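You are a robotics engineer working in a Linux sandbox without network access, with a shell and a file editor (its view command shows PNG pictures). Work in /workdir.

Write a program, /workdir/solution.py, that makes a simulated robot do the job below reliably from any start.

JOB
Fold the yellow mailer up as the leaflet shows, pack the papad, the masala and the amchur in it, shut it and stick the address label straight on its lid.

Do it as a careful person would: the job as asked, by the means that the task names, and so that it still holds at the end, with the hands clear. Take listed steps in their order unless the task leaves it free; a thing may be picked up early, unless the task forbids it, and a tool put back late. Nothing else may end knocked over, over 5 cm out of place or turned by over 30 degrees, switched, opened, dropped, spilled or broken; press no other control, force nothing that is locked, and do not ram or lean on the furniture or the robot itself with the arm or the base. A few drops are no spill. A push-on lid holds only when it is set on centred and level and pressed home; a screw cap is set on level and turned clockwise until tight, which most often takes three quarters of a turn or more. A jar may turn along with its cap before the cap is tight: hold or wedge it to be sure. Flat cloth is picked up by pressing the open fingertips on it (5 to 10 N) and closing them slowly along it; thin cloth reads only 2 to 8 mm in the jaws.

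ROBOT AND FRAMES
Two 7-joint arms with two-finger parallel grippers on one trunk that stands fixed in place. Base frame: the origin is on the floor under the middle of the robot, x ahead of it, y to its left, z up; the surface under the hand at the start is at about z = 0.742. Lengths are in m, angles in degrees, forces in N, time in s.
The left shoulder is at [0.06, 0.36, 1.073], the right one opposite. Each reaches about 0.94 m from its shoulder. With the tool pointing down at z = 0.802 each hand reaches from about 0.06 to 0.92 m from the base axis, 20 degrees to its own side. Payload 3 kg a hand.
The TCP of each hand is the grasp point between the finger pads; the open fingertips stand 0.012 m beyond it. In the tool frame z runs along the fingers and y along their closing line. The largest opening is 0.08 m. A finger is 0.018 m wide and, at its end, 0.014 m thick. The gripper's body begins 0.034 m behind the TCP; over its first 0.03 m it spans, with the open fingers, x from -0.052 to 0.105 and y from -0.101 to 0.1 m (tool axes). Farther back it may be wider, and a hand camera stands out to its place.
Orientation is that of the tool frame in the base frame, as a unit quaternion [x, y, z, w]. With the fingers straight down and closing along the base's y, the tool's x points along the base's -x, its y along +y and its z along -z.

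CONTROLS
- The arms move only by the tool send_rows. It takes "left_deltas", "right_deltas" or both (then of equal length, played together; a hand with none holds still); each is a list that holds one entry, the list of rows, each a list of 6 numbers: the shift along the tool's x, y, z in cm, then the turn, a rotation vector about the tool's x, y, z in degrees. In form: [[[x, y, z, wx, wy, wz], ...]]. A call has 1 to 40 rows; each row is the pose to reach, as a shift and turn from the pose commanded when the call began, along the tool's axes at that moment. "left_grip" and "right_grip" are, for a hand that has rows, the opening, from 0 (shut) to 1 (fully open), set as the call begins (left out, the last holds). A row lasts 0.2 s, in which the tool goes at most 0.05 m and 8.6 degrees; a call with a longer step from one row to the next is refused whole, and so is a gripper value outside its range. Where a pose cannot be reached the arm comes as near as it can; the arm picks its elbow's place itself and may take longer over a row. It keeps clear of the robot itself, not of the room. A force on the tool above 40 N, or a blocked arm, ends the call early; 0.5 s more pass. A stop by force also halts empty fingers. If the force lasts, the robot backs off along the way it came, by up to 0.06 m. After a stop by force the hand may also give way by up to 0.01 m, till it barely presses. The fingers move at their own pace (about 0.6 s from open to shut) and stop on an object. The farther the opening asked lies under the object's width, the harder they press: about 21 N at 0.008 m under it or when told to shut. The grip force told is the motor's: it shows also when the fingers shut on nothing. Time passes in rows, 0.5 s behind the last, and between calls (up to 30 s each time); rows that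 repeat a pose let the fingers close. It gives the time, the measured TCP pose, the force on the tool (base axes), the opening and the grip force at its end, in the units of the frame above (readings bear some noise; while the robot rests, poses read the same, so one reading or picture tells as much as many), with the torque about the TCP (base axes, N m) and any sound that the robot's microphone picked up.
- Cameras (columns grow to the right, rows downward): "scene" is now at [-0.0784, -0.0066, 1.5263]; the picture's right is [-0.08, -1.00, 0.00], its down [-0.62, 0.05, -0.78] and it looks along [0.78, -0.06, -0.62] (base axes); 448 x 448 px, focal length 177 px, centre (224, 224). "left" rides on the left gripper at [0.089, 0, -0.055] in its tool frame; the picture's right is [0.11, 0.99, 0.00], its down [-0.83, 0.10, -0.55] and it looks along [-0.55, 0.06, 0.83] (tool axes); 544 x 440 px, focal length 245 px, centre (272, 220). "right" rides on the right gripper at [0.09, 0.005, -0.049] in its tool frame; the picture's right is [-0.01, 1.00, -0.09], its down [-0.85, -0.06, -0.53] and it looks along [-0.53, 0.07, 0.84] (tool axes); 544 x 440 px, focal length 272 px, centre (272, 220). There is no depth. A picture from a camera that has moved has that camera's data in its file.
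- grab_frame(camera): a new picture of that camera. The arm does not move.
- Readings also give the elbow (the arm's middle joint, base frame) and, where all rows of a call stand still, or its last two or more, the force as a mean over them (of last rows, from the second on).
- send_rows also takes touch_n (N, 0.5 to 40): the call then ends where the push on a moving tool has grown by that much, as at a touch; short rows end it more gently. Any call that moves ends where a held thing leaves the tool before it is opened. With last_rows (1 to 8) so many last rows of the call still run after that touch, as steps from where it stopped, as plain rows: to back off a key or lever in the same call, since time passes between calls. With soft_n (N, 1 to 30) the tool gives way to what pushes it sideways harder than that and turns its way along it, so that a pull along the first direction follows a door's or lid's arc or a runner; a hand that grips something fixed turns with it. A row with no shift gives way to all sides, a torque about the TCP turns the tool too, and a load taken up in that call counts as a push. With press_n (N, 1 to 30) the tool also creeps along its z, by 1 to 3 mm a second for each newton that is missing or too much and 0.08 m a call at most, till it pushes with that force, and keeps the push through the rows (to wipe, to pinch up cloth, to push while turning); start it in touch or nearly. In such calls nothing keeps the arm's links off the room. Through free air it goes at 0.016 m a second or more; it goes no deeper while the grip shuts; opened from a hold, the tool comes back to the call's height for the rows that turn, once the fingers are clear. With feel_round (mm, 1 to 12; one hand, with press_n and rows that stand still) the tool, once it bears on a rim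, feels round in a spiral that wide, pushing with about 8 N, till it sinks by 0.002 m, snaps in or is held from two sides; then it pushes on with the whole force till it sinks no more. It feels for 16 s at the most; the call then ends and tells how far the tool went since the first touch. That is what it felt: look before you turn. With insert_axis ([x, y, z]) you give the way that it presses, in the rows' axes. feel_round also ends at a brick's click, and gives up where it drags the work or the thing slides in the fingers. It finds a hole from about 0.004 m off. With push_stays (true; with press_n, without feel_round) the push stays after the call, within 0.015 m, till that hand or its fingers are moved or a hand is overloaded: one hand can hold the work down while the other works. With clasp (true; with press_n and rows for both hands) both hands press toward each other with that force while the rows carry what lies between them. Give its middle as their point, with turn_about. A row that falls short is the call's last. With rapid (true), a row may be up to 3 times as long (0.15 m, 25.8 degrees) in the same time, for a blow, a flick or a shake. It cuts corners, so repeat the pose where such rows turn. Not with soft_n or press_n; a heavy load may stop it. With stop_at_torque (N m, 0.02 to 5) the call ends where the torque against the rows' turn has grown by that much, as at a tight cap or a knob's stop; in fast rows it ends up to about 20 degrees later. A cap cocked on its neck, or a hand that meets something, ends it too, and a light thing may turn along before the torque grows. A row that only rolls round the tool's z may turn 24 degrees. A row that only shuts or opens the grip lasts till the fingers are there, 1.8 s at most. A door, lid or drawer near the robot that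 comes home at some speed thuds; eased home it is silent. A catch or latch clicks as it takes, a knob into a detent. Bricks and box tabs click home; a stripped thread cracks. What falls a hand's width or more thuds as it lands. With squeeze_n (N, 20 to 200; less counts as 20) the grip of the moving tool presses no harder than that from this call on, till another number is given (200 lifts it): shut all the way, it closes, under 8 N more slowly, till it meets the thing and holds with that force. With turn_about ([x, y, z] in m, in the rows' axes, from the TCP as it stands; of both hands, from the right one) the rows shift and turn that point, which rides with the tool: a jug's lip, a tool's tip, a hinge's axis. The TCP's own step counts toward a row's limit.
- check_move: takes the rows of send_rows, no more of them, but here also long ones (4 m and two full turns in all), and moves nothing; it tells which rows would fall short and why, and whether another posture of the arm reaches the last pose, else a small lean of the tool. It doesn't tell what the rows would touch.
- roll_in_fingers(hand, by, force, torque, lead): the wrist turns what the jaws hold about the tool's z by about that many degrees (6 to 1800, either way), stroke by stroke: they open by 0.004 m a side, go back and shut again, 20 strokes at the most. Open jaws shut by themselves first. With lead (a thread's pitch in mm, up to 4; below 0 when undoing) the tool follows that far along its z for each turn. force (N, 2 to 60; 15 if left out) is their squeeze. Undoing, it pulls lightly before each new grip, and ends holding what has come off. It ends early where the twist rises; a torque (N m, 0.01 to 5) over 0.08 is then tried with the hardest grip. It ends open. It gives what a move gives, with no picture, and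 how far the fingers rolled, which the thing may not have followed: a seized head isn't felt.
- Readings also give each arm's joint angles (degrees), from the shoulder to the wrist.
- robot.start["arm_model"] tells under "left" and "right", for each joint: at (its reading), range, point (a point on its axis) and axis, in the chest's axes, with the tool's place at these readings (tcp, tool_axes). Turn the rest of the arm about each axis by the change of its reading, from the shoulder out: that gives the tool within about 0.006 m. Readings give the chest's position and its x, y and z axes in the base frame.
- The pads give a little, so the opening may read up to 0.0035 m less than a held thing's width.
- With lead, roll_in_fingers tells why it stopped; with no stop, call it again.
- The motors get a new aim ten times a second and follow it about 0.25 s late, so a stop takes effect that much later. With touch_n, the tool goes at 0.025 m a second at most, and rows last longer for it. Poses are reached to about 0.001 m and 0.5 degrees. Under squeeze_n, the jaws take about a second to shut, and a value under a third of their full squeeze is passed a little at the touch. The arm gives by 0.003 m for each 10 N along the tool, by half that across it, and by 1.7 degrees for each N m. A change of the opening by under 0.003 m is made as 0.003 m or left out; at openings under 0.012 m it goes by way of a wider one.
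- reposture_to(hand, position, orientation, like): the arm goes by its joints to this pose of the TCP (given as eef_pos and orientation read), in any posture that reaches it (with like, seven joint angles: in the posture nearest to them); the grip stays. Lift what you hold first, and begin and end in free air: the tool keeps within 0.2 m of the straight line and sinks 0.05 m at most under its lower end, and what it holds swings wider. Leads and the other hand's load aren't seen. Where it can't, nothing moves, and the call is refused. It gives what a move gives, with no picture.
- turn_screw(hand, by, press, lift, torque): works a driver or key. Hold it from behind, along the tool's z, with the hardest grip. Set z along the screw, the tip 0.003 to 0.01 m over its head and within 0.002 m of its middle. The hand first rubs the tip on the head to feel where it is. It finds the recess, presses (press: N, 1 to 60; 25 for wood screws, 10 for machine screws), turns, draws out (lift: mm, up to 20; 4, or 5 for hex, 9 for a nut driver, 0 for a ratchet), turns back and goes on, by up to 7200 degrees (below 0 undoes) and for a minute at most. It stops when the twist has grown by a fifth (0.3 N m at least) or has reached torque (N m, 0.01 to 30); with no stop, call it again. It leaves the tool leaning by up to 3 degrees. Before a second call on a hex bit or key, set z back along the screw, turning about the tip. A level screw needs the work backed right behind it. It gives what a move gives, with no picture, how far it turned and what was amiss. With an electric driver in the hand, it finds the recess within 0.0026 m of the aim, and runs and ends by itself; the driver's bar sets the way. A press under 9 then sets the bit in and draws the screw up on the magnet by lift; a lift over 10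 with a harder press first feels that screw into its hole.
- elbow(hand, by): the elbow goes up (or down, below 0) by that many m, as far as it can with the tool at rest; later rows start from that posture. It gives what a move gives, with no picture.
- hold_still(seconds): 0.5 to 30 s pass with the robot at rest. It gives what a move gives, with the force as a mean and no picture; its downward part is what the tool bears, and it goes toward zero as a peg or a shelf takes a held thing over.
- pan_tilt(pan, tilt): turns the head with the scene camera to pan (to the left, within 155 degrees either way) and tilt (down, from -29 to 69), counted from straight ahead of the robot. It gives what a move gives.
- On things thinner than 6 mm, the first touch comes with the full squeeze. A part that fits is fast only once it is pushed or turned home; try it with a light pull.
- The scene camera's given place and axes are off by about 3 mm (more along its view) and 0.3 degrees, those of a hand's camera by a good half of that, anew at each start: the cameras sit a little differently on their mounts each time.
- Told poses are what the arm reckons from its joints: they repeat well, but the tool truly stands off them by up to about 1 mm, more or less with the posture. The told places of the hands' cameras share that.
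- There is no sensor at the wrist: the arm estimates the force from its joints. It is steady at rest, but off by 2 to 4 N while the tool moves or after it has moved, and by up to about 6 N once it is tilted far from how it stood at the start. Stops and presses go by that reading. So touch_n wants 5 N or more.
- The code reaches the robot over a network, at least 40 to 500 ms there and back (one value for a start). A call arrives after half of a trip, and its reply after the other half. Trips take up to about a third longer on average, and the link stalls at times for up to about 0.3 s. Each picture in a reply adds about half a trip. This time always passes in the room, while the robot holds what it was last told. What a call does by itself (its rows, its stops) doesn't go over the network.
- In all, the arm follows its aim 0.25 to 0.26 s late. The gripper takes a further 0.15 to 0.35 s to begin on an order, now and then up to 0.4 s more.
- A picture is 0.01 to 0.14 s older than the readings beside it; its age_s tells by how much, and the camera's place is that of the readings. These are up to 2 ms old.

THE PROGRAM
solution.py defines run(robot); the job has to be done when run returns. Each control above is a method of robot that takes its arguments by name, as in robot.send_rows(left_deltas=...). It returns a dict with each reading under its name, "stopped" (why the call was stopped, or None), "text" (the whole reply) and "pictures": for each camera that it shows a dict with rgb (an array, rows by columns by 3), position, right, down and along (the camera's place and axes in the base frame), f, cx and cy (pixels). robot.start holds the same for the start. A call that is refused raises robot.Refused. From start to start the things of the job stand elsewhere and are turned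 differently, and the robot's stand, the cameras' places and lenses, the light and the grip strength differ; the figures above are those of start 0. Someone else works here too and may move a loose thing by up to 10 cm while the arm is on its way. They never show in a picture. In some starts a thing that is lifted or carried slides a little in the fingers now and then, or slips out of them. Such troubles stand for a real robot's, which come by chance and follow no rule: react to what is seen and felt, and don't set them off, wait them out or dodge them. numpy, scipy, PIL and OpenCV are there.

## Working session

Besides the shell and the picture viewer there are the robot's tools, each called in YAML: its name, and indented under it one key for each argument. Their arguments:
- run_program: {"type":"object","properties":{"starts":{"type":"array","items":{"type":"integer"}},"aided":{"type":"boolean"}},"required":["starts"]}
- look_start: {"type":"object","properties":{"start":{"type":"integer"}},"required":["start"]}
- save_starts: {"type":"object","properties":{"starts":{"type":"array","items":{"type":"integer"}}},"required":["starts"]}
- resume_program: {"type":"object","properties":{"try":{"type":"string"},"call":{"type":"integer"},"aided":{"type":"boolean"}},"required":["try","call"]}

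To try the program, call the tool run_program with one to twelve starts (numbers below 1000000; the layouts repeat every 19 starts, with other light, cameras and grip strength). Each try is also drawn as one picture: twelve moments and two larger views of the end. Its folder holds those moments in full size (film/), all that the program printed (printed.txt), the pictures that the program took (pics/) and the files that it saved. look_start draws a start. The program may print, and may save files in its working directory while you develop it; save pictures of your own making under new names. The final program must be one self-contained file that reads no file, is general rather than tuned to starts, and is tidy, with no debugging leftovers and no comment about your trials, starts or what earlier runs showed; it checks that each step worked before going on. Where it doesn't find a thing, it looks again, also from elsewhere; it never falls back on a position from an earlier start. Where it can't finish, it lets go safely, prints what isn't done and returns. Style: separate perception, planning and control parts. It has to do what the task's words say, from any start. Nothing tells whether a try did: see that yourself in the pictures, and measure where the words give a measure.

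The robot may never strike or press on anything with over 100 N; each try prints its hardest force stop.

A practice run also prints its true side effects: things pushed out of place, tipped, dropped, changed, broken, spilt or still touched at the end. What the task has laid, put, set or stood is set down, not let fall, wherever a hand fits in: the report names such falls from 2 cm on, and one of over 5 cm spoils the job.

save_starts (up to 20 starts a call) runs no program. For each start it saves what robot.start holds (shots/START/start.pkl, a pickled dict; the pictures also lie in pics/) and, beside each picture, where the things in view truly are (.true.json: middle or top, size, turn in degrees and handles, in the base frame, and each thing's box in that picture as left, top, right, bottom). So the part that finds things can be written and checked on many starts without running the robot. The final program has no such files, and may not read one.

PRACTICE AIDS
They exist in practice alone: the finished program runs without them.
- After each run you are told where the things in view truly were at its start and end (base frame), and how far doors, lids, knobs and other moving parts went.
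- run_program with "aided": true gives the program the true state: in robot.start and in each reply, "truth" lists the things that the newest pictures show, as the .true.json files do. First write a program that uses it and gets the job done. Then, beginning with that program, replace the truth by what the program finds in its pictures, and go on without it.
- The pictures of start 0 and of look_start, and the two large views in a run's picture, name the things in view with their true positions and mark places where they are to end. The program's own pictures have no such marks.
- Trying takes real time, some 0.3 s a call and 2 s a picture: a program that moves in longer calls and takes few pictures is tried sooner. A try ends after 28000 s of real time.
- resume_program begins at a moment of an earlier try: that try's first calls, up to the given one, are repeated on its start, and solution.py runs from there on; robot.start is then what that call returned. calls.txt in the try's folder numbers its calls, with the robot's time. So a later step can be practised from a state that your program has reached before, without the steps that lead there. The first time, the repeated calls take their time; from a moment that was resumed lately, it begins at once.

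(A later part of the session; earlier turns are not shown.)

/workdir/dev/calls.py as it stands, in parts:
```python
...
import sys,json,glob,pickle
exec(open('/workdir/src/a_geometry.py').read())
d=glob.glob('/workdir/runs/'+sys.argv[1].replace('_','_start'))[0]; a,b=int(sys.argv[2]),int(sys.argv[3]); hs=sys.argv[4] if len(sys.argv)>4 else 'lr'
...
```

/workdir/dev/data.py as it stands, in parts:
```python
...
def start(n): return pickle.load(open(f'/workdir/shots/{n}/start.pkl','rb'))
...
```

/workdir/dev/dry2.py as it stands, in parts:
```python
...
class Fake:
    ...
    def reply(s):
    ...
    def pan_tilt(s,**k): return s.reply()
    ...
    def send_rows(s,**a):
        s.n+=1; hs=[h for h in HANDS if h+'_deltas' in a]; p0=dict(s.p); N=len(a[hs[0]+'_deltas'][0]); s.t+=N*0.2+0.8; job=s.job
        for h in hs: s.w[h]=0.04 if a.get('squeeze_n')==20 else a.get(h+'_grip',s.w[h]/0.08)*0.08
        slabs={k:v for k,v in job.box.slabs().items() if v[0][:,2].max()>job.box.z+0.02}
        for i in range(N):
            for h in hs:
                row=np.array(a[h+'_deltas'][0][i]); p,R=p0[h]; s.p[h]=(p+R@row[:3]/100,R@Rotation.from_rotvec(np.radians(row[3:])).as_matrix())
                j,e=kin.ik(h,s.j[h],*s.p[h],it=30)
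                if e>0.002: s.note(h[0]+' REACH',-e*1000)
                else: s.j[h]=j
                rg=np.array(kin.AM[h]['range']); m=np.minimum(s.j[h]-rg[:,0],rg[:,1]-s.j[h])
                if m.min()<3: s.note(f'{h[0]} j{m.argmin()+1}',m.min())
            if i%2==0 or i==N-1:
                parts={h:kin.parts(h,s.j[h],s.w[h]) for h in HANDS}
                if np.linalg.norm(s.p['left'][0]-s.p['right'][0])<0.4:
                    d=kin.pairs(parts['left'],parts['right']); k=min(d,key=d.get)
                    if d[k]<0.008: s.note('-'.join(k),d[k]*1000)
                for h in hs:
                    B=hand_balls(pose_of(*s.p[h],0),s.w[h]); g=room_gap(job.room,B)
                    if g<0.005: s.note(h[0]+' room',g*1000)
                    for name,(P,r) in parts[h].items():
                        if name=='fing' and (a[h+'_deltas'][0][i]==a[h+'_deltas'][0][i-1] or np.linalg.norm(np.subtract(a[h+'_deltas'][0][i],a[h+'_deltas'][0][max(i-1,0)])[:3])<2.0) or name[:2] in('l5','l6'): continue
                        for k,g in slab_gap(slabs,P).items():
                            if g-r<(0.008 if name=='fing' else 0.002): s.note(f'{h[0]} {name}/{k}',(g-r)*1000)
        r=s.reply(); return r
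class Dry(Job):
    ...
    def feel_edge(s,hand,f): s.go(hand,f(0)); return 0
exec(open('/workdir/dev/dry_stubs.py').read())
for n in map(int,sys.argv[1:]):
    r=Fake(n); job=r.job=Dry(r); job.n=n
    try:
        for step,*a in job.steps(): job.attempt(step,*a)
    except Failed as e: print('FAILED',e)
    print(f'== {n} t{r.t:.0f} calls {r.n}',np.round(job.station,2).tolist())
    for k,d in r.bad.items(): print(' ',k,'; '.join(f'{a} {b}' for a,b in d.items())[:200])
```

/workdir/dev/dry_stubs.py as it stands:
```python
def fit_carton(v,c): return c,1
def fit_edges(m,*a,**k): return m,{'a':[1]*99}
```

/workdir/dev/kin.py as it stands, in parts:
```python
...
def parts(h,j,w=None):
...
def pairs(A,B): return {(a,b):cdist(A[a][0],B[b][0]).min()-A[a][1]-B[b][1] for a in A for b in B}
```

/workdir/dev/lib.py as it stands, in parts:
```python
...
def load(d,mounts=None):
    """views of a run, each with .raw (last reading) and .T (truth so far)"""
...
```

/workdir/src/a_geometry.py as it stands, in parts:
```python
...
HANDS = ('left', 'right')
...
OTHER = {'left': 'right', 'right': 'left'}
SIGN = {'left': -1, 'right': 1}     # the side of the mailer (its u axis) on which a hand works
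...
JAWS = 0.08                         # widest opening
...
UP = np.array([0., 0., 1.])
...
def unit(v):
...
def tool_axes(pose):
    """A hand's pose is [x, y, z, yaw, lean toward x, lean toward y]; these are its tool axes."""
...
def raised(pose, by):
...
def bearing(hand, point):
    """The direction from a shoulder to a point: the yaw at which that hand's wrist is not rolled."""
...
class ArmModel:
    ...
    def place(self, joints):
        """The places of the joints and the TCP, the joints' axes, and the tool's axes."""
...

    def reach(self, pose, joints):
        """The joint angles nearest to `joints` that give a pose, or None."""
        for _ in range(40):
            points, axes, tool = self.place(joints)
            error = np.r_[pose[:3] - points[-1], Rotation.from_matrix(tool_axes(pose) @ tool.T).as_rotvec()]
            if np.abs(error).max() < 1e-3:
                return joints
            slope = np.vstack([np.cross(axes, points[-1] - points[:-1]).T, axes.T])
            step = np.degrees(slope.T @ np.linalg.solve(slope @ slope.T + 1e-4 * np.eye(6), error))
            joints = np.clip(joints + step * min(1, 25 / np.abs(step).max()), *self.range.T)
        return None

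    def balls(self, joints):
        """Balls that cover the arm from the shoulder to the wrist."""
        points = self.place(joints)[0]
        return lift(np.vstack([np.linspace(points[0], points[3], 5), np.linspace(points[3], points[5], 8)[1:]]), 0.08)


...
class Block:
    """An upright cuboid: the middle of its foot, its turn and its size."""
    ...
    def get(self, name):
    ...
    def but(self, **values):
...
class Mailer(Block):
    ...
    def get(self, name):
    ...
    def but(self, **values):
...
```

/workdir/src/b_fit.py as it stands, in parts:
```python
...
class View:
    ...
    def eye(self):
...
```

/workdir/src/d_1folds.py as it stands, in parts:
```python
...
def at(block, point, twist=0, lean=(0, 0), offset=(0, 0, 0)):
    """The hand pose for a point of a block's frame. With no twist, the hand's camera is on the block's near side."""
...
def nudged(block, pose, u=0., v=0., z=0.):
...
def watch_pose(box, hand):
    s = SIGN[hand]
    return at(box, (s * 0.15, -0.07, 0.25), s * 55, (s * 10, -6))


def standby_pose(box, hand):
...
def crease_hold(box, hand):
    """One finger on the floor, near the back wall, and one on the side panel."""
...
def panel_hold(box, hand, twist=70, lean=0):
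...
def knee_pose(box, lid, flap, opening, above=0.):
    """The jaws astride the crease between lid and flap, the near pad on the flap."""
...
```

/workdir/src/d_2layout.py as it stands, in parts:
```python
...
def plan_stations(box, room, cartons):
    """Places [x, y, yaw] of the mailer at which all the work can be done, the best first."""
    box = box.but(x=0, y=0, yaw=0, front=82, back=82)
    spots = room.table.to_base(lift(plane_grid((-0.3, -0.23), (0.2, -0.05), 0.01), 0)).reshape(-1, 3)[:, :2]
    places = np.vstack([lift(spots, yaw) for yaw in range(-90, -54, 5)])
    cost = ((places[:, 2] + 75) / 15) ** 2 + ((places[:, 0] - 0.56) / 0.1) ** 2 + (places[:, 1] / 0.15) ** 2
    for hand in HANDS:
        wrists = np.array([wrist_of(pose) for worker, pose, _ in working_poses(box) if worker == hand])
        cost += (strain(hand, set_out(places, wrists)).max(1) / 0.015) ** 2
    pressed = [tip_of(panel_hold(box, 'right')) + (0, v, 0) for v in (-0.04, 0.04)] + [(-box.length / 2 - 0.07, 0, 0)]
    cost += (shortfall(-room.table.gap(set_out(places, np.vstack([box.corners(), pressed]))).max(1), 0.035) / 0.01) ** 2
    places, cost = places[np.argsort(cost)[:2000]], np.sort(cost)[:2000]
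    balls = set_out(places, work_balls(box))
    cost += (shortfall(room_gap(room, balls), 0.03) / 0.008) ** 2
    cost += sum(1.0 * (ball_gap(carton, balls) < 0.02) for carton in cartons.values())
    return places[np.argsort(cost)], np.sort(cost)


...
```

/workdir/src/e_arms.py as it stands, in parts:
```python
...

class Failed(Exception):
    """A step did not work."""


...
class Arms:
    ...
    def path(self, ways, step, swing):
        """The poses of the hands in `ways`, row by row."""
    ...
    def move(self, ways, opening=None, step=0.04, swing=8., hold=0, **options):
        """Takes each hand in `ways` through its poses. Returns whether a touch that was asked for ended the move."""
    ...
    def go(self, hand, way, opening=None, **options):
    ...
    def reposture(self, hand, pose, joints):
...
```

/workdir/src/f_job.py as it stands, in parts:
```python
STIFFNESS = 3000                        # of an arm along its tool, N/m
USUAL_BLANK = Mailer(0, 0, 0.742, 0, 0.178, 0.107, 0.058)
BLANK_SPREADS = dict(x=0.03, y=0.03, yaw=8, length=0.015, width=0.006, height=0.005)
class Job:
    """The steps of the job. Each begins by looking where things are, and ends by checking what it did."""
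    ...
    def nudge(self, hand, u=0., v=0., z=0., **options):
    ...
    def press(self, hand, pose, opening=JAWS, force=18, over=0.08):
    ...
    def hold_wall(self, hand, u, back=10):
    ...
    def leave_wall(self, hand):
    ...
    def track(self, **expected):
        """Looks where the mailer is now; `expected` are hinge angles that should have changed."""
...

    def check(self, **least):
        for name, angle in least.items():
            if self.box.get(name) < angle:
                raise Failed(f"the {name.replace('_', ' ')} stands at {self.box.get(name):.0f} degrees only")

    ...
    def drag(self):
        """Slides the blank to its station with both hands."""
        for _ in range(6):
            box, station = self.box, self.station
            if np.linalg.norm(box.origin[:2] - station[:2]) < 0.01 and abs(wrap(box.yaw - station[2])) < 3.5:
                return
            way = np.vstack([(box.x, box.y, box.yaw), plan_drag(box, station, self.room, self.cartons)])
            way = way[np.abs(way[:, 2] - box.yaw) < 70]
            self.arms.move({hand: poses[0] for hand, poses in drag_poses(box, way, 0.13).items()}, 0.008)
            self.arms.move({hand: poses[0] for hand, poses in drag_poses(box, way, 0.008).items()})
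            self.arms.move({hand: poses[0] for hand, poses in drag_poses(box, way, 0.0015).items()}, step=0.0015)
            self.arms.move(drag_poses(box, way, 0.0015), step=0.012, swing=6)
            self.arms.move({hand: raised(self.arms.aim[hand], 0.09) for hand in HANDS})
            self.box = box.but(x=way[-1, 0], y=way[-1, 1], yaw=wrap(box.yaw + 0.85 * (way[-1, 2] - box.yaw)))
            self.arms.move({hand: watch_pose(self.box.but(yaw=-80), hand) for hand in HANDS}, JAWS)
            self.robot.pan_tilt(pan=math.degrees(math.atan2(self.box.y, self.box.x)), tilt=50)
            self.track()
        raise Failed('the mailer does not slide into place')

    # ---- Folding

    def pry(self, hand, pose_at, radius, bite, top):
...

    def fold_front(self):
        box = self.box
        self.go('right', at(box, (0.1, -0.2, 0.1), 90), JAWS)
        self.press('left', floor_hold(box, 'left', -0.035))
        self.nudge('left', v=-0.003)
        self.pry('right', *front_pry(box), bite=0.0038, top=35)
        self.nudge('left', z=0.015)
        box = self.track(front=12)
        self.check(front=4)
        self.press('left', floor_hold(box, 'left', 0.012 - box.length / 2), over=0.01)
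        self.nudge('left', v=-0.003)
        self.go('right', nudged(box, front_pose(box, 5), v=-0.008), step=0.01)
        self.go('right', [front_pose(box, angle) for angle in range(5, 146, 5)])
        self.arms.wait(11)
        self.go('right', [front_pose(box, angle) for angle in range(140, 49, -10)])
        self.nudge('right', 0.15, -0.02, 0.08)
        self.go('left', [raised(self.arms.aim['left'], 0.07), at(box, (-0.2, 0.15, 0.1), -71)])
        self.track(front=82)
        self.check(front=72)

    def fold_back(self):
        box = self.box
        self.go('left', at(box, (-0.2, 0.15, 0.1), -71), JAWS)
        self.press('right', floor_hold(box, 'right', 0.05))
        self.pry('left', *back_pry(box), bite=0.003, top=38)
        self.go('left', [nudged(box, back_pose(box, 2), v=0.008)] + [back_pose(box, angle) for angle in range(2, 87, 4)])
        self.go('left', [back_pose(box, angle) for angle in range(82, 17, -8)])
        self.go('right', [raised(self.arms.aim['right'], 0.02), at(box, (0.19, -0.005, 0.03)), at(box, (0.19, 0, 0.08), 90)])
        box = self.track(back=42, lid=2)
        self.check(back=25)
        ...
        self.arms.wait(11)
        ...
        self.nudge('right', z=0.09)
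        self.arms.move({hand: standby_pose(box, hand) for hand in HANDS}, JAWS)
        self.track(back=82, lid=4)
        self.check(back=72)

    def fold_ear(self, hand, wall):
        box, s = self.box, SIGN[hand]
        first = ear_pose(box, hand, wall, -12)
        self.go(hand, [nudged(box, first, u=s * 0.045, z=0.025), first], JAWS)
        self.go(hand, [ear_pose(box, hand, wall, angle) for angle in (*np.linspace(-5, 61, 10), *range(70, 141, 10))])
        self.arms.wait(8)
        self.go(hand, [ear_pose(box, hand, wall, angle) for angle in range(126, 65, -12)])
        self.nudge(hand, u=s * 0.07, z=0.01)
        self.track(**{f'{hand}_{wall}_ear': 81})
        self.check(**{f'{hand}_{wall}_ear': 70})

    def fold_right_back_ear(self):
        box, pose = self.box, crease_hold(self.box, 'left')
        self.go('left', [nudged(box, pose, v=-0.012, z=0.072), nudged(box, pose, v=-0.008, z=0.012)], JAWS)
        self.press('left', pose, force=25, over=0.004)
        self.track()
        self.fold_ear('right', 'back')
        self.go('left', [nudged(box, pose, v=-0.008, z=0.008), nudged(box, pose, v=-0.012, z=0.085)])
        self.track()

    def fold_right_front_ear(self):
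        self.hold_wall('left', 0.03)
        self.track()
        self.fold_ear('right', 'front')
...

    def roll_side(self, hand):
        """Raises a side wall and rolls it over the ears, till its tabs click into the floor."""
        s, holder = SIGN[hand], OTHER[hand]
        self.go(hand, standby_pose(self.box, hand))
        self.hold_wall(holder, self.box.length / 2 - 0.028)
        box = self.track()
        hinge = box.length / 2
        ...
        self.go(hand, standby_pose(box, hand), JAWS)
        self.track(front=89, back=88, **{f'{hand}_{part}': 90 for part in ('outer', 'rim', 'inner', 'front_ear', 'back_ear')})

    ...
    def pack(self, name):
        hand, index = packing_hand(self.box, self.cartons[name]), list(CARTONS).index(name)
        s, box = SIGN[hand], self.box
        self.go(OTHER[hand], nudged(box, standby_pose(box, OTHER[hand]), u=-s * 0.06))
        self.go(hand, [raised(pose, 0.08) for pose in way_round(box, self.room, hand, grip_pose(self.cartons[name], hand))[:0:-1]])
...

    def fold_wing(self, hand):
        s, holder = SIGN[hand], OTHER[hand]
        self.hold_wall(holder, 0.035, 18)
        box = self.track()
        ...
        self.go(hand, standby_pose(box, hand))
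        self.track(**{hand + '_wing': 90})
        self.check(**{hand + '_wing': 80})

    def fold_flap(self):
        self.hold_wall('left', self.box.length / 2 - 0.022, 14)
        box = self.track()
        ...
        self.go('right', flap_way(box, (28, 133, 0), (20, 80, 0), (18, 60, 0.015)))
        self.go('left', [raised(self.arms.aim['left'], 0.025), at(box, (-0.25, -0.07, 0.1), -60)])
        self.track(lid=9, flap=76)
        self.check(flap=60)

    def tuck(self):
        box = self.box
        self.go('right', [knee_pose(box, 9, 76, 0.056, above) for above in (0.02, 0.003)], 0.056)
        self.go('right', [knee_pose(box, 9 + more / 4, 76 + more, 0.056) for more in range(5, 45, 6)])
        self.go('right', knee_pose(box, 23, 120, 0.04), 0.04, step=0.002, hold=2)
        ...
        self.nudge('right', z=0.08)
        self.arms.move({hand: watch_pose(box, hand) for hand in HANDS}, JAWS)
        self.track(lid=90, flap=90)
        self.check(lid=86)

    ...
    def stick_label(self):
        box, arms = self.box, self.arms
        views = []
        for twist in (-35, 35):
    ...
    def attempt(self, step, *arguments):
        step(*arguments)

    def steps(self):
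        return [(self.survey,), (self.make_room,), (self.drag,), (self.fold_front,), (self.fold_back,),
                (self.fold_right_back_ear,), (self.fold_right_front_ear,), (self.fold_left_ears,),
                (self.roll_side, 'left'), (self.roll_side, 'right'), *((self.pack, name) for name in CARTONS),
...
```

run_program:
  starts: [13,0,11]
  aided: true

```text
start 13: the program ran to its end; ended at 620 s after 197 calls; force stops 20, the hardest at 60 N; side effects: none; picture: runs/066_start13/film.png
truly, at the start (base frame, m): yellow mailer middle [0.721, -0.013, 0.733], turned 64.0 degrees; papad middle [0.802, 0.337, 0.741], turned 59.0 degrees; yellow mailer inside top [0.717, -0.012, 0.735], turned 64.0 degrees; masala middle [0.71, 0.343, 0.742], turned -147.0 degrees; amchur middle [0.718, 0.251, 0.742], turned -22.0 degrees; address label middle [0.636, -0.282, 0.807], turned -111.0 degrees; yellow mailer tuck flap middle [0.511, 0.087, 0.733], turned to -0.0 degrees (shut 90.0, open 0.0); yellow mailer right lid wing middle [0.618, 0.14, 0.733], turned to 0.0 degrees (shut 90.0, open 0.0); yellow mailer lid middle [0.578, 0.055, 0.733], turned to -0.0 degrees (shut 90.0, open 0.0); yellow mailer left back ear middle [0.605, -0.074, 0.733], turned to 0.0 degrees (shut 90.0, open 0.0); yellow mailer left wall top middle [0.659, -0.143, 0.733], turned to -0.0 degrees (shut 90.0, open 0.0); yellow mailer left inner wall middle [0.646, -0.17, 0.733], turned to 0.0 degrees (shut 90.0, open 0.0); yellow mailer left outer wall middle [0.672, -0.116, 0.733], turned to -0.0 degrees (shut 90.0, open 0.0); yellow mailer left lid wing middle [0.537, -0.03, 0.733], turned to 0.0 degrees (shut 90.0, open 0.0); yellow mailer right back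 ear middle [0.695, 0.115, 0.733], turned to 0.0 degrees (shut 90.0, open 0.0); label feeder middle [0.678, -0.298, 0.769], turned -111.0 degrees
truly, at the end (base frame, m): yellow mailer middle [0.721, -0.013, 0.733], turned 64.0 degrees; papad middle [0.802, 0.337, 0.741], turned 59.0 degrees; yellow mailer inside top [0.717, -0.012, 0.735], turned 64.0 degrees; masala middle [0.71, 0.343, 0.742], turned -147.0 degrees; amchur middle [0.718, 0.251, 0.742], turned -22.0 degrees
truly, parts that move: yellow mailer tuck flap turns from 90 (shut) to 0 (open) degrees: -0 at the start, -0 to -0 on the way, -0 at the end; yellow mailer right lid wing turns from 90 (shut) to 0 (open) degrees: 0 at the start, 0 to 0 on the way, 0 at the end; yellow mailer lid turns from 90 (shut) to 0 (open) degrees: -0 at the start, -0 to -0 on the way, -0 at the end; yellow mailer left back ear turns from 90 (shut) to 0 (open) degrees: 0 at the start, 0 to 0 on the way, 0 at the end; yellow mailer left wall top turns from 90 (shut) to 0 (open) degrees: -0 at the start, -0 to -0 on the way, -0 at the end; yellow mailer left inner wall turns from 90 (shut) to 0 (open) degrees: 0 at the start, 0 to 0 on the way, 0 at the end; yellow mailer left outer wall turns from 90 (shut) to 0 (open) degrees: -0 at the start, -0 to -0 on the way, -0 at the end; yellow mailer left lid wing turns from 90 (shut) to 0 (open) degrees: 0 at the start, 0 to 0 on the way, 0 at the end

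start 0: the program ran to its end; ended at 574 s after 188 calls; force stops 25, the hardest at 62 N; side effects: none; picture: runs/066_start0/film.png
truly, at the start (base frame, m): yellow mailer middle [0.52, -0.26, 0.744], turned -100.0 degrees; papad middle [0.598, 0.066, 0.751], turned 90.0 degrees; yellow mailer inside top [0.524, -0.261, 0.745], turned -100.0 degrees; masala middle [0.574, 0.168, 0.752], turned -62.0 degrees; amchur middle [0.802, -0.16, 0.753], turned -111.0 degrees; address label middle [0.692, -0.547, 0.818], turned -119.0 degrees; yellow mailer right back ear middle [0.58, -0.388, 0.744], turned to 0.0 degrees (shut 90.0, open 0.0); yellow mailer right outer wall middle [0.497, -0.384, 0.744], turned to -0.0 degrees (shut 90.0, open 0.0); yellow mailer right wall top middle [0.491, -0.419, 0.744], turned to -0.0 degrees (shut 90.0, open 0.0); yellow mailer right inner wall middle [0.485, -0.452, 0.744], turned to -0.0 degrees (shut 90.0, open 0.0); yellow mailer back wall middle [0.603, -0.276, 0.744], turned to -0.0 degrees (shut 90.0, open 0.0); yellow mailer right lid wing middle [0.665, -0.395, 0.744], turned to 0.0 degrees (shut 90.0, open 0.0); yellow mailer right front ear middle [0.418, -0.358, 0.744], turned to -0.0 degrees (shut 90.0, open 0.0); yellow mailer lid middle [0.683, -0.291, 0.744], turned to -0.0 degrees (shut 90.0, open 0.0); yellow mailer front wall middle [0.438, -0.245, 0.744], turned to -0.0 degrees (shut 90.0, open 0.0); yellow mailer left inner wall middle [0.555, -0.069, 0.744], turned to -0.0 degrees (shut 90.0, open 0.0)
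truly, at the end (base frame, m): papad middle [0.598, 0.066, 0.751], turned 90.0 degrees; masala middle [0.574, 0.168, 0.752], turned -62.0 degrees; amchur middle [0.802, -0.16, 0.753], turned -111.0 degrees
truly, parts that move: yellow mailer right back ear turns from 90 (shut) to 0 (open) degrees: 0 at the start, 0 to 0 on the way, 0 at the end; yellow mailer right outer wall turns from 90 (shut) to 0 (open) degrees: -0 at the start, -0 to -0 on the way, -0 at the end; yellow mailer right wall top turns from 90 (shut) to 0 (open) degrees: -0 at the start, -0 to -0 on the way, -0 at the end; yellow mailer right inner wall turns from 90 (shut) to 0 (open) degrees: -0 at the start, -0 to -0 on the way, -0 at the end; yellow mailer back wall turns from 90 (shut) to 0 (open) degrees: -0 at the start, -0 to -0 on the way, -0 at the end; yellow mailer right lid wing turns from 90 (shut) to 0 (open) degrees: 0 at the start, 0 to 0 on the way, 0 at the end; yellow mailer right front ear turns from 90 (shut) to 0 (open) degrees: -0 at the start, -0 to -0 on the way, -0 at the end; yellow mailer lid turns from 90 (shut) to 0 (open) degrees: -0 at the start, -0 to -0 on the way, -0 at the end

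start 11: the program ran to its end; ended at 574 s after 189 calls; force stops 25, the hardest at 62 N; side effects: none; picture: runs/066_start11/film.png
truly, at the start (base frame, m): yellow mailer middle [0.6, -0.261, 0.74], turned 27.0 degrees; papad middle [0.69, 0.031, 0.748], turned 87.0 degrees; yellow mailer inside top [0.599, -0.257, 0.741], turned 27.0 degrees; masala middle [0.817, 0.105, 0.749], turned -166.0 degrees; amchur middle [0.78, -0.087, 0.748], turned 135.0 degrees; address label middle [0.629, -0.625, 0.814], turned -101.0 degrees; yellow mailer left wall top middle [0.47, -0.327, 0.74], turned to -0.0 degrees (shut 90.0, open 0.0); yellow mailer tuck flap middle [0.494, -0.05, 0.74], turned to -0.0 degrees (shut 90.0, open 0.0); yellow mailer left inner wall middle [0.442, -0.341, 0.74], turned to -0.0 degrees (shut 90.0, open 0.0); yellow mailer left outer wall middle [0.497, -0.313, 0.74], turned to -0.0 degrees (shut 90.0, open 0.0); yellow mailer left back ear middle [0.469, -0.238, 0.74], turned to 0.0 degrees (shut 90.0, open 0.0); yellow mailer left front ear middle [0.541, -0.38, 0.74], turned to -0.0 degrees (shut 90.0, open 0.0); yellow mailer right lid wing middle [0.614, -0.074, 0.74], turned to 0.0 degrees (shut 90.0, open 0.0); yellow mailer left lid wing middle [0.442, -0.161, 0.74], turned to 0.0 degrees (shut 90.0, open 0.0); yellow mailer lid middle [0.528, -0.118, 0.74], turned to -0.0 degrees (shut 90.0, open 0.0); yellow mailer back wall middle [0.564, -0.188, 0.74], turned to -0.0 degrees (shut 90.0, open 0.0)
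truly, at the end (base frame, m): yellow mailer middle [0.6, -0.261, 0.74], turned 27.0 degrees; papad middle [0.69, 0.031, 0.748], turned 87.0 degrees; yellow mailer inside top [0.599, -0.257, 0.741], turned 27.0 degrees; masala middle [0.817, 0.105, 0.749], turned -166.0 degrees; amchur middle [0.78, -0.087, 0.748], turned 135.0 degrees
truly, parts that move: yellow mailer left wall top turns from 90 (shut) to 0 (open) degrees: -0 at the start, -0 to -0 on the way, -0 at the end; yellow mailer tuck flap turns from 90 (shut) to 0 (open) degrees: -0 at the start, -0 to -0 on the way, -0 at the end; yellow mailer left inner wall turns from 90 (shut) to 0 (open) degrees: -0 at the start, -0 to -0 on the way, -0 at the end; yellow mailer left outer wall turns from 90 (shut) to 0 (open) degrees: -0 at the start, -0 to -0 on the way, -0 at the end; yellow mailer left back ear turns from 90 (shut) to 0 (open) degrees: 0 at the start, 0 to 0 on the way, 0 at the end; yellow mailer left front ear turns from 90 (shut) to 0 (open) degrees: -0 at the start, -0 to -0 on the way, -0 at the end; yellow mailer right lid wing turns from 90 (shut) to 0 (open) degrees: 0 at the start, 0 to 0 on the way, 0 at the end; yellow mailer left lid wing turns from 90 (shut) to 0 (open) degrees: 0 at the start, 0 to 0 on the way, 0 at the end
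```

```bash
cd /workdir && cat > tmp/u.py <<'E'
import json,glob,sys,collections,pickle; sys.path.insert(0,'dev')
import kin,numpy as np
G=collections.defaultdict(list); S=[]
for f in sorted(glob.glob('runs/066*/raw.jsonl')):
    for l in open(f):
        r=json.loads(l)
        if r['where'][0]!='custom+9': continue
        hit=[v for k,v in r.items() if 'out of reach' in k and 'other arm' in v]
        kind='stop' if r['stopped'] else 'hit' if hit else 'none'
        d=kin.pairs(*[kin.parts(h,r[h+'_joint angles'],r[h+'_gripper_width']) for h in ('left','right')]); k=min(d,key=d.get)
        F=np.linalg.norm(r['right_force']); G[kind,'-'.join(sorted(k))].append(f'{d[k]*1000:.0f}'+'*'*int(F>8)); S.append((kind,F,r))
for k in sorted(G): print(*k,*G[k])
pickle.dump(S,open('tmp/self.pkl','wb'))
E
python3 tmp/u.py
```

```text
hit belly-body -3* -10* -4* -10* -7* -10* -10*
hit belly-box 0* -9* -6* -1* -4*
hit belly-cam -13* -12* -5
hit belly-l5ah 1 1
hit belly-pilot -29
hit body-body -7* -2* -0* -6* -5 -4 -6* -8* -9* -5* -6* 11
hit body-box -0 -2* -6* 2* -4* -0* -2* -2* 5 5 -2 9 -0 0*
hit body-cam -3 -4*
hit body-fing 3* -2*
hit body-l5ah 10 3 5 6 14
hit body-l7 -4 -4 -3 1* 10 -1* 0* -2 2*
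hit body-pilot -14* -13* -15* -20* -19* -23 -6* 6 -20 -8 -15*
hit box-box 5* 5*
hit box-cam -6* 4
hit box-l7 -2 -0*
hit box-pilot -10 -3* -9 -2* -9* 4 -10*
hit cam-l7 4 -4
hit l5ah-l6 3 0 0 9
hit l5ah-l7 8
hit l7-pilot -8
hit pilot-pilot -14* 1
none belly-box 2*
none body-body -2* -3* 165 -6* 142
none body-box -5* -5*
none body-cam -9*
none body-pilot -17*
none box-box 4*
none box-fing 2
none box-pilot -7* -11*
stop belly-body -5 -6 -7 -2 1 -11 -8 -1 -8
stop belly-box -5 -5
stop belly-fing -5
stop body-body 2 -6 -4 -1 -3 -2 2 -0 -6 -2 -5 -2 -4 -1 0 -3 1 -6 0 -4 -5 -2 1 -4 -1 -0 -0 -3 -1 -0 -0
stop body-box -4 -4 3 -0 -1 -2 -2 2 -1 -1 1 -1 -0 0 -1 -4 1 5 -1
stop body-brk -2
stop body-cam -3
stop body-fing 1
stop body-l7 -4
stop body-pilot -5
stop box-box 1 1 4
```

```bash
cd /workdir && python3 - <<'E'
p='src/a_geometry.py'; s=open(p).read()
i=s.index('    def reach('); j=s.index('    def balls(')
s=s[:i]+'''    def reach(self, pose, joints, elbow=None):
        """The joint angles nearest to `joints` that give a pose, or None.

        `elbow` is how far the elbow is to stand to the left of the line from the shoulder to the wrist.
        """
        for _ in range(40):
            points, axes, tool = self.place(joints)
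            error = np.r_[pose[:3] - points[-1], Rotation.from_matrix(tool_axes(pose) @ tool.T).as_rotvec()]
            slope = np.vstack([np.cross(axes, points[-1] - points[:-1]).T, axes.T])
            if elbow is not None:
                left = unit(np.cross(UP, points[5] - points[0]))
                error = np.r_[error, elbow - (points[3] - points[0]) @ left]
                slope = np.vstack([slope, np.cross(axes, points[3] - points[:-1]) @ left * (np.arange(7) < 3)])
            if np.abs(error).max() < 1e-3:
                return joints
            step = np.degrees(slope.T @ np.linalg.solve(slope @ slope.T + 1e-4 * np.eye(len(error)), error))
            joints = np.clip(joints + step * min(1, 25 / np.abs(step).max()), *self.range.T)
        return None

'''+s[j:]
open(p,'w').write(s)
p='src/e_arms.py'; s=open(p).read()
s+='''
    def settle(self, hand):
        """Swings the elbow outward, which keeps the wrist off the other arm and the joints off their limits."""
        pose, joints = self.aim[hand], self.joints(hand)
        usual = np.array([-20., 30, 40, 125, -20, 40, SIGN[hand] * (bearing(hand, pose) - pose[3])])
        wanted = self.models[hand].reach(pose, usual, -SIGN[hand] * ELBOW_OUT)
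        if wanted is not None and np.abs(wanted - joints).max() > 12:
            with contextlib.suppress(self.robot.Refused):
                self.reposture(hand, pose, wanted)
'''
s=s.replace('''class Failed(Exception):''','''ELBOW_OUT = 0.12


class Failed(Exception):''')
open(p,'w').write(s)
p='src/f_job.py'; s=open(p).read()
s=s.replace('''        step(*arguments)
''','''        for hand in HANDS:
            self.arms.settle(hand)
        step(*arguments)
''')
open(p,'w').write(s)
p='dev/dry2.py'; s=open(p).read()
s=s.replace("for n in map(int,sys.argv[1:]):","exec(os.environ.get('SET',''))\nfor n in map(int,sys.argv[1:]):")
s=s.replace("                    for name,(P,r) in parts[h].items():","                    for name,(P,r) in (parts[h].items() if os.environ.get('CARD') else ()):")
s=s.replace("if d[k]<0.008:","if d[k]<0.012:")
s=s.replace("""    print(f'== {n} t{r.t:.0f} calls {r.n}',np.round(job.station,2).tolist())
    for k,d in r.bad.items(): print(' ',k,'; '.join(f'{a} {b}' for a,b in d.items())[:200])""","""    M={}
    for k,d in r.bad.items():
        for a,b in d.items(): e=M.setdefault(k.split('+')[0].replace('fold_',''),{}); a='arm' if '-' in a and not os.environ.get('V') else a; e[a]=min(e.get(a,(999,)),(b,k.split('+')[1]))
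    print(n,np.round(job.station,2).tolist(),' | '.join(k+': '+', '.join(f'{a} {b}@{c}' for a,(b,c) in d.items()) for k,d in M.items()))""")
s=s.replace("exec(open('/workdir/dev/dry_stubs.py').read())","""exec(open('/workdir/dev/dry_stubs.py').read())
_pl=plan_layout
def plan_layout(box,room,cartons):
    f=f'/workdir/tmp/plan{n}.pkl'
    if not os.path.exists(f): c,s,m=_pl(box,room,cartons); pickle.dump((c,s,[(a,b,vars(p)) for a,b,p in m]),open(f,'wb'))
    c,s,m=pickle.load(open(f,'rb')); return c,s,[(a,b,Block(**p)) for a,b,p in m]""")
open(p,'w').write(s)
E
export OMP_NUM_THREADS=1 OPENBLAS_NUM_THREADS=1
(SET="ELBOW_OUT=0.06" python3 dev/dry2.py 0 1 3 12 14 16 > tmp/o1) & (sleep 15; SET="ELBOW_OUT=0.15" python3 dev/dry2.py 0 1 3 12 14 16 > tmp/o2); wait; cat tmp/o1; echo; cat tmp/o2
```

```text
0 [0.6, -0.07, -65.0] left_ears: l j7 0@4, l REACH -9@4 | stick_label: arm 9@24, r j5 2@28
1 [0.53, 0.03, -75.0] front: r j3 1@12 | left_ears: l j7 0@4 | wing: l j3 0@10 | flap: arm -13@6 | stick_label: arm -11@33
3 [0.55, 0.07, -60.0] left_ears: l REACH -17@4, l j3 0@4, l j6 0@4 | roll_side: l j3 0@16 | wing: l j3 0@2 | flap: l j3 0@1, arm -12@6 | stick_label: arm -29@33, r j5 2@29, r REACH -26@29
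12 [0.46, -0.04, -80.0] front: r j3 0@11, r j4 0@2, r REACH -24@15, arm 10@5 | back: r j4 0@3, r j3 0@10 | left_ears: l j7 0@4, l REACH -123@4 | wing: l j3 0@10 | flap: l j3 0@10, arm -12@6 | stick_label: arm -10@33
14 [0.51, -0.06, -75.0] front: r j3 0@12 | back: r j3 0@10 | left_ears: l j7 0@4, l REACH -47@4 | stick_label: arm -26@33, r j5 2@29, r REACH -23@29
16 [0.55, 0.08, -85.0] front: arm 12@5, l j3 2@16 | right_back_ear: arm 12@5 | wing: l j6 3@10, l REACH -184@10 | stick_label: arm -17@32, l j3 2@25

0 [0.6, -0.07, -65.0] park: l j3 0@3 | drag: r j2 0@10 | left_ears: l j7 0@4, l REACH -120@4 | stick_label: arm 9@24, r j5 2@28
1 [0.53, 0.03, -75.0] left_ears: l j7 0@4, l REACH -7@4 | stick_label: arm 9@24
3 [0.55, 0.07, -60.0] front: arm 1@5 | left_ears: l j7 0@4, l REACH -332@4 | wing: l j7 0@2, l REACH -5@2 | stick_label: arm 9@24, r j5 2@29, r REACH -26@29
12 [0.46, -0.04, -80.0] front: r j4 0@2, r REACH -24@15, r j3 0@11 | back: r j4 2@3 | left_ears: l j7 0@4, l REACH -117@4 | stick_label: arm 9@24
14 [0.51, -0.06, -75.0] left_ears: l j7 0@4, l REACH -55@4 | stick_label: arm 9@24, r j5 2@29, r REACH -23@29
16 [0.55, 0.08, -85.0] right_back_ear: arm 12@5 | stick_label: arm 9@24
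```

```bash
cd /workdir && python3 - <<'E'
p='dev/dry2.py'; s=open(p).read()
s=s.replace("        r=s.reply(); return r","""        f=sys._getframe(1); w=[]
        while f.f_code.co_name!='attempt' and f.f_back: w.append(f); f=f.f_back
        if os.environ.get('J') and os.environ['J'] in w[-1].f_code.co_name: print(*[f'{f.f_code.co_name}+{f.f_lineno-f.f_code.co_firstlineno}' for f in w[-2:]],*[h[0]+str(s.j[h].round().astype(int).tolist()) for h in hs])
        return s.reply()""")
open(p,'w').write(s)
E
sed -i 's/^ELBOW_OUT = 0.12/ELBOW_OUT = 0.14/' src/e_arms.py; J=left_ears python3 dev/dry2.py 3; python3 dev/calls.py 064_3 138 150 lj | sed 's/ F.* j/ j/' | cut -c1-90; python3 -c "
import pickle; print(pickle.load(open('shots/0/start.pkl','rb'))['arm_model']['left']['range'][6])"
```

```text
press+1 fold_left_ears+1 r[-24, 67, 57, 100, -69, 56, -36]
press+2 fold_left_ears+1 r[-23, 68, 56, 100, -70, 55, -36]
fold_ear+3 fold_left_ears+4 l[-47, 41, 46, 135, -132, 24, 108]
fold_ear+4 fold_left_ears+4 l[-47, 38, 53, 143, -117, 36, 119]
fold_ear+6 fold_left_ears+4 l[-47, 38, 53, 143, -117, 36, 119]
fold_ear+7 fold_left_ears+4 l[-47, 38, 53, 143, -117, 36, 119]
fold_ear+3 fold_left_ears+4 l[-47, 38, 53, 143, -117, 36, 119]
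fold_ear+4 fold_left_ears+4 l[-43, 47, 59, 137, -73, 41, 104]
fold_ear+6 fold_left_ears+4 l[-50, 43, 60, 143, -74, 38, 101]
fold_ear+7 fold_left_ears+4 l[-64, 36, 64, 152, -75, 33, 96]
nudge+1 fold_left_ears+5 r[-28, 60, 65, 103, -63, 62, -38]
3 [0.55, 0.07, -60.0] front: arm 2@5 | left_ears: l j7 0@4, l REACH -296@4 | wing: l j7 0@2, l REACH -3@2 | stick_label: arm 9@24, r j5 2@29, r REACH -26@29
L/2 88.3 W/2 53.0 H 55.9
138 fold_ear+3 l:-174.5,103.0,21.6 j-115,-40,138,133,139,15,-105 rbe=80 rfe=82
139 fold_ear+4 l:-113.6,22.7,20.1 j-130,-41,165,114,150,-22,-82 M-0,4 t0 lbe=134
140 wait+1 l:-113.6,22.7,20.5 j-130,-41,165,114,150,-22,-82 M-0,4 t0
141 fold_ear+6 l:-161.0,14.8,26.2 j-124,-36,159,125,148,-16,-79 M-0,4 t0 lbe=79
142 fold_ear+7 l:-230.1,14.5,36.6 j-116,-31,148,138,145,-8,-77 M-0,4 t0
146 fold_ear+3 l:-173.1,-99.7,25.1 j-71,-38,120,152,80,32,43 M1,3 t0
147 fold_ear+4 l:-111.9,-18.6,29.1 j-87,-44,122,137,70,39,11 M1,3 t0 lfe=138
148 wait+1 l:-112.1,-18.6,29.1 j-87,-44,122,137,70,39,11 M1,3 t0
149 fold_ear+6 l:-159.2,-12.2,30.4 j-88,-41,122,144,72,36,4 M1,3 t0 lfe=81
150 fold_ear+7 l:-229.0,-12.6,40.0 j-85,-35,117,153,74,32,-4 M1,3 t0
[-209.0, 119.0]
```

```bash
cd /workdir && python3 - <<'E'
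def sub(s,a,b,c=1):
    assert a in s,a
    return s.replace(a,b) if c==0 else s.replace(a,b,c)
p='src/e_arms.py'; s=open(p).read()
s=s[:s.index('    def settle(')]+'''    def settle(self, hand, out):
        """Undoes the drift of an arm's posture, and stands its elbow so far outward. Needs free air."""
        pose = self.aim[hand]
        usual = np.array([20 - 400 * out, 25, 400 * out, 125, 0, 50, SIGN[hand] * (bearing(hand, pose) - pose[3])])
        wanted = self.models[hand].reach(pose, usual, -SIGN[hand] * out)
        if wanted is not None and np.abs(wanted - self.joints(hand)).max() > 15:
            with contextlib.suppress(self.robot.Refused):
                self.reposture(hand, pose, wanted)
'''
s=sub(s,"ELBOW_OUT = 0.14\n\n\n","")
open(p,'w').write(s)
p='src/d_1folds.py'; s=open(p).read()
s=sub(s,"at(box, (s * 0.15, -0.07, 0.25), s * 55, (s * 10, -6))","at(box, (s * 0.18, -0.03, 0.27), s * 55, (-s * 2, 4))")
open(p,'w').write(s)
p='src/f_job.py'; s=open(p).read()
s=sub(s,'''        for hand in HANDS:
            self.arms.settle(hand)
''','')
s=sub(s,'''    def check(self''','''    def watch(self, **expected):
        """Takes both hands high above the mailer's sides, and looks at it from there."""
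        self.arms.move({hand: watch_pose(self.box.but(yaw=self.station[2]), hand) for hand in HANDS}, JAWS)
        return self.track(**expected)

    def ready(self, left=ELBOW_OUT, right=ELBOW_OUT):
        """Sets the elbows, and brings both hands down from where they watch."""
        self.arms.settle('left', left)
        self.arms.settle('right', right)
        self.arms.move({hand: standby_pose(self.box, hand) for hand in HANDS}, JAWS)
        return self.track()

    def check(self''')
s=sub(s,"USUAL_BLANK =","ELBOW_OUT = 0.14                        # an elbow that stands outward keeps the wrist off the other arm\nUSUAL_BLANK =")
s=sub(s,'''            self.arms.move({hand: watch_pose(self.box.but(yaw=-80), hand) for hand in HANDS}, JAWS)
            self.robot.pan_tilt(pan=math.degrees(math.atan2(self.box.y, self.box.x)), tilt=50)
            self.track()''','''            self.robot.pan_tilt(pan=math.degrees(math.atan2(self.box.y, self.box.x)), tilt=50)''')
s=sub(s,"            box, station = self.box, self.station\n","            box, station = self.watch(), self.station\n")
s=sub(s,"            way = way[np.abs(way[:, 2] - box.yaw) < 70]\n","            way = way[np.abs(way[:, 2] - box.yaw) < 70]\n            for hand in HANDS:\n                self.arms.settle(hand, 0.08)\n")
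s=sub(s,"    def fold_front(self):\n        box = self.box","    def fold_front(self):\n        box = self.ready()")
s=sub(s,'''        self.go('left', [raised(self.arms.aim['left'], 0.07), at(box, (-0.2, 0.15, 0.1), -71)])
        self.track(front=82)''','''        self.nudge('left', v=0.01, z=0.08)
        self.watch(front=82)''')
s=sub(s,"    def fold_back(self):\n        box = self.box","    def fold_back(self):\n        box = self.ready()")
s=sub(s,'''        self.arms.move({hand: standby_pose(box, hand) for hand in HANDS}, JAWS)
        self.track(back=82, lid=4)''','''        self.go('left', raised(standby_pose(box, 'left'), 0.04))
        self.watch(back=82, lid=4)''')
i=s.index("        self.track(**{f'{hand}_{wall}_ear': 81})"); j=s.index('    def roll_side')
s=s[:i]+'''
    def fold_ear(self, hand, wall):
        box = self.ready(**{hand: 0. if wall == 'back' else ELBOW_OUT})
        if hand == 'left':
            self.press('right', panel_hold(box, 'right'), 0.064, 25, 0.07)
            self.swing_ear(hand, wall)
            self.nudge('right', z=0.1)
        elif wall == 'back':
            pose = crease_hold(box, 'left')
            way = [nudged(box, pose, v=-0.012, z=0.085), nudged(box, pose, v=-0.008, z=0.012)]
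            self.go('left', way)
            self.press('left', pose, force=25, over=0.004)
            self.swing_ear(hand, wall)
            self.go('left', way[::-1] + [standby_pose(box, 'left')])
        else:
            self.hold_wall('left', 0.03)
            self.swing_ear(hand, wall)
            self.leave_wall('left')
        self.go(hand, standby_pose(box, hand))
        self.watch(**{f'{hand}_{wall}_ear': 81})
        self.check(**{f'{hand}_{wall}_ear': 70})

'''+s[j:]
s=s.replace("    def fold_ear(self, hand, wall):\n        box, s","    def swing_ear(self, hand, wall):\n        box, s")
s=sub(s,'''        self.go(hand, standby_pose(self.box, hand))
        self.hold_wall(holder, self.box.length / 2 - 0.028)''','''        self.hold_wall(holder, self.ready().length / 2 - 0.028)''')
s=sub(s,"self.track(front=89, back=88,","self.watch(front=89, back=88,")
s=sub(s,"        s, box = SIGN[hand], self.box\n        self.go(OTHER[hand]","        s, box = SIGN[hand], self.ready()\n        self.go(OTHER[hand]")
s=sub(s,'''        self.track()
        self.go(hand, standby_pose(box, hand))

    def fold_wing''','''        self.track()
        self.go(hand, standby_pose(box, hand))
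        self.watch()

    def fold_wing''')
s=sub(s,"        self.hold_wall(holder, 0.035, 18)","        self.ready()\n        self.hold_wall(holder, 0.035, 18)")
s=sub(s,"self.track(**{hand + '_wing': 90})","self.watch(**{hand + '_wing': 90})")
s=sub(s,"self.hold_wall('left', self.box.length / 2 - 0.022, 14)","self.hold_wall('left', self.ready().length / 2 - 0.022, 14)")
s=sub(s,'''        self.go('left', [raised(self.arms.aim['left'], 0.025), at(box, (-0.25, -0.07, 0.1), -60)])
        self.track(lid=9, flap=76)''','''        self.nudge('right', z=0.03)
        self.leave_wall('left')
        self.watch(lid=9, flap=76)''')
s=sub(s,'''    def tuck(self):
        box = self.box
        self.go('right', [knee_pose(box, 9, 76, 0.056, above) for above in (0.02, 0.003)], 0.056)''','''    def tuck(self):
        box = self.ready()
        self.go('right', [nudged(box, knee_pose(box, 9, 76, 0.056), u=u, z=z) for u, z in ((0.2, 0.03), (0, 0.03), (0, 0.003))],
                0.056)''')
s=sub(s,'''        self.arms.move({hand: watch_pose(box, hand) for hand in HANDS}, JAWS)
        self.track(lid=90, flap=90)''','''        self.watch(lid=90, flap=90)''')
s=sub(s,"        box, arms = self.box, self.arms\n","        box, arms = self.ready(), self.arms\n")
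s=sub(s,"(self.fold_right_back_ear,), (self.fold_right_front_ear,), (self.fold_left_ears,),","*((self.fold_ear, hand, wall) for hand in HANDS[::-1] for wall in ('back', 'front')),")
open(p,'w').write(s)
E
cat > dev/scan.py <<'E'
"""scan.py step starts... : trouble per elbow choice"""
src=open('/workdir/dev/dry2.py').read(); exec(src[:src.index('for n in map(int')])
import copy
steps=list(map(int,sys.argv[1].split(','))); opts=eval(sys.argv[2]); R={}
for n in map(int,sys.argv[3:]):
    r=Fake(n); job=r.job=Dry(r); job.n=n; job.attempt(job.survey); _,job.station,mv=plan_layout(job.box,job.room,job.cartons)
    for k,h,p in mv: job.cartons[k]=p
    job.box=job.box.but(x=job.station[0],y=job.station[1],yaw=job.station[2],front=85,back=82); job.attempt(job.watch); keep=copy.deepcopy((r.j,r.p,job.arms.aim))
    for i in steps:
        step,*a=job.steps()[i]
        for o in opts:
            r.j,r.p,job.arms.aim=copy.deepcopy(keep); r.bad={}; job.arms.reply=r.reply(); job.ready=lambda **k: Job.ready(job,*o); job.attempt(step,*a)
            e={}
            for d in r.bad.values():
                for k,v in d.items():
                    if 'room' not in k: k='arm' if '-' in k else k.replace(' ','').replace('REACH','R'); e[k]=min(v,e.get(k,99))
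            R.setdefault((i,step.__name__,*a,o),[]).append(f'{n}:'+','.join(k+(str(v) if 'j' not in k else '') for k,v in e.items()) if e else '')
for k,v in R.items(): print(*k,*[x for x in v if x])
E
export OMP_NUM_THREADS=1 OPENBLAS_NUM_THREADS=1; O="[(-.05,-.05),(.03,.03),(.09,.09),(.15,.15)]"
time (python3 dev/scan.py 3,4,5,6,7,8,9 "$O" 0 1 3 12 14 16 > tmp/o1 & python3 dev/scan.py 10,12,14,15,16,17 "$O" 0 1 3 12 14 16 > tmp/o2; wait); cat tmp/o1 tmp/o2 | sed 's/, -\?0\.[0-9]*)//; s/fold_//'
```

```text
3 front (-0.05 12:rj4,rR-9 14:rj1 16:lj1
3 front (0.03 12:rj4,rR-24,arm10 16:arm11
3 front (0.09 1:arm7 12:rj4,rj3,arm7,rR-8 14:arm8 16:arm-1
3 front (0.15 12:rj4
4 back (-0.05 14:rj1 16:lj1,lR-18
4 back (0.03
4 back (0.09 1:lj3 3:lj3 12:lj3,rj3 14:lj3 16:lj1,lj3
4 back (0.15
5 ear right back (-0.05 14:rj1,rR-224 16:lj1,arm12
5 ear right back (0.03 12:rR-524 16:arm12
5 ear right back (0.09 12:rj3,arm-12,rR-11 16:arm12
5 ear right back (0.15 16:arm12
6 ear right front (-0.05 14:rj1 16:lj1,lR-105
6 ear right front (0.03
6 ear right front (0.09 3:lj3 12:lj3
6 ear right front (0.15
7 ear left back (-0.05 0:lj6,lR-597 3:lj6,lR-46 12:lj6 14:lj7,lR-67 16:lj1,lR-631,lj6
7 ear left back (0.03 0:lj7,lR-24 1:lj6,lR-509 3:lj6,lR-8 12:lj6,lR-456 14:lj6,lR-537 16:lj6,lR-633
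7 ear left back (0.09 0:lj7,lR-35 1:lj3,lR-690 3:lR-8,lj3,lj6 12:lj3,lj5,lR-670 14:lj3,lR-779 16:lj3
7 ear left back (0.15 0:lj7,lR-56 1:lj7,lR-7 3:lR-14,lj3,lj6 12:lj7,lR-77 14:lj7,lR-52
8 ear left front (-0.05 16:lj1
8 ear left front (0.03 0:lj7
8 ear left front (0.09 0:lj7 3:lj3
8 ear left front (0.15 0:lj7,lR-2 14:lj7
9 roll_side left (-0.05 16:lj3,lj1
9 roll_side left (0.03
9 roll_side left (0.09 3:lj3 12:lj3 16:arm-7
9 roll_side left (0.15 3:lj3
10 roll_side right (-0.05 0:arm6 14:rj1 16:lj1,lR-60
10 roll_side right (0.03
10 roll_side right (0.09 3:lj3 12:lj3,arm6
10 roll_side right (0.15 3:lj3
12 pack masala (-0.05 16:lj1,lj3
12 pack masala (0.03
12 pack masala (0.09 3:lj1
12 pack masala (0.15
14 wing right (-0.05 3:lj7,lR-69 16:lj1,lR-235
14 wing right (0.03
14 wing right (0.09 1:lj3 12:lR-98,lj3 14:lR-33,lj3
14 wing right (0.15 3:lj3,lR-3 12:lj7
15 wing left (-0.05 14:rj1
15 wing left (0.03
15 wing left (0.09
15 wing left (0.15
16 flap (-0.05 16:lR-142,lj1
16 flap (0.03 16:arm-27
16 flap (0.09 1:lj3,arm-14 3:lR-69 12:lj3,arm-12 14:lj3 16:arm-27
16 flap (0.15 3:lj3,arm-10 12:lj7
17 tuck (-0.05 14:rj1
17 tuck (0.03
17 tuck (0.09
17 tuck (0.15
real	1m24.092s
user	2m19.502s
sys	0m0.232s
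```

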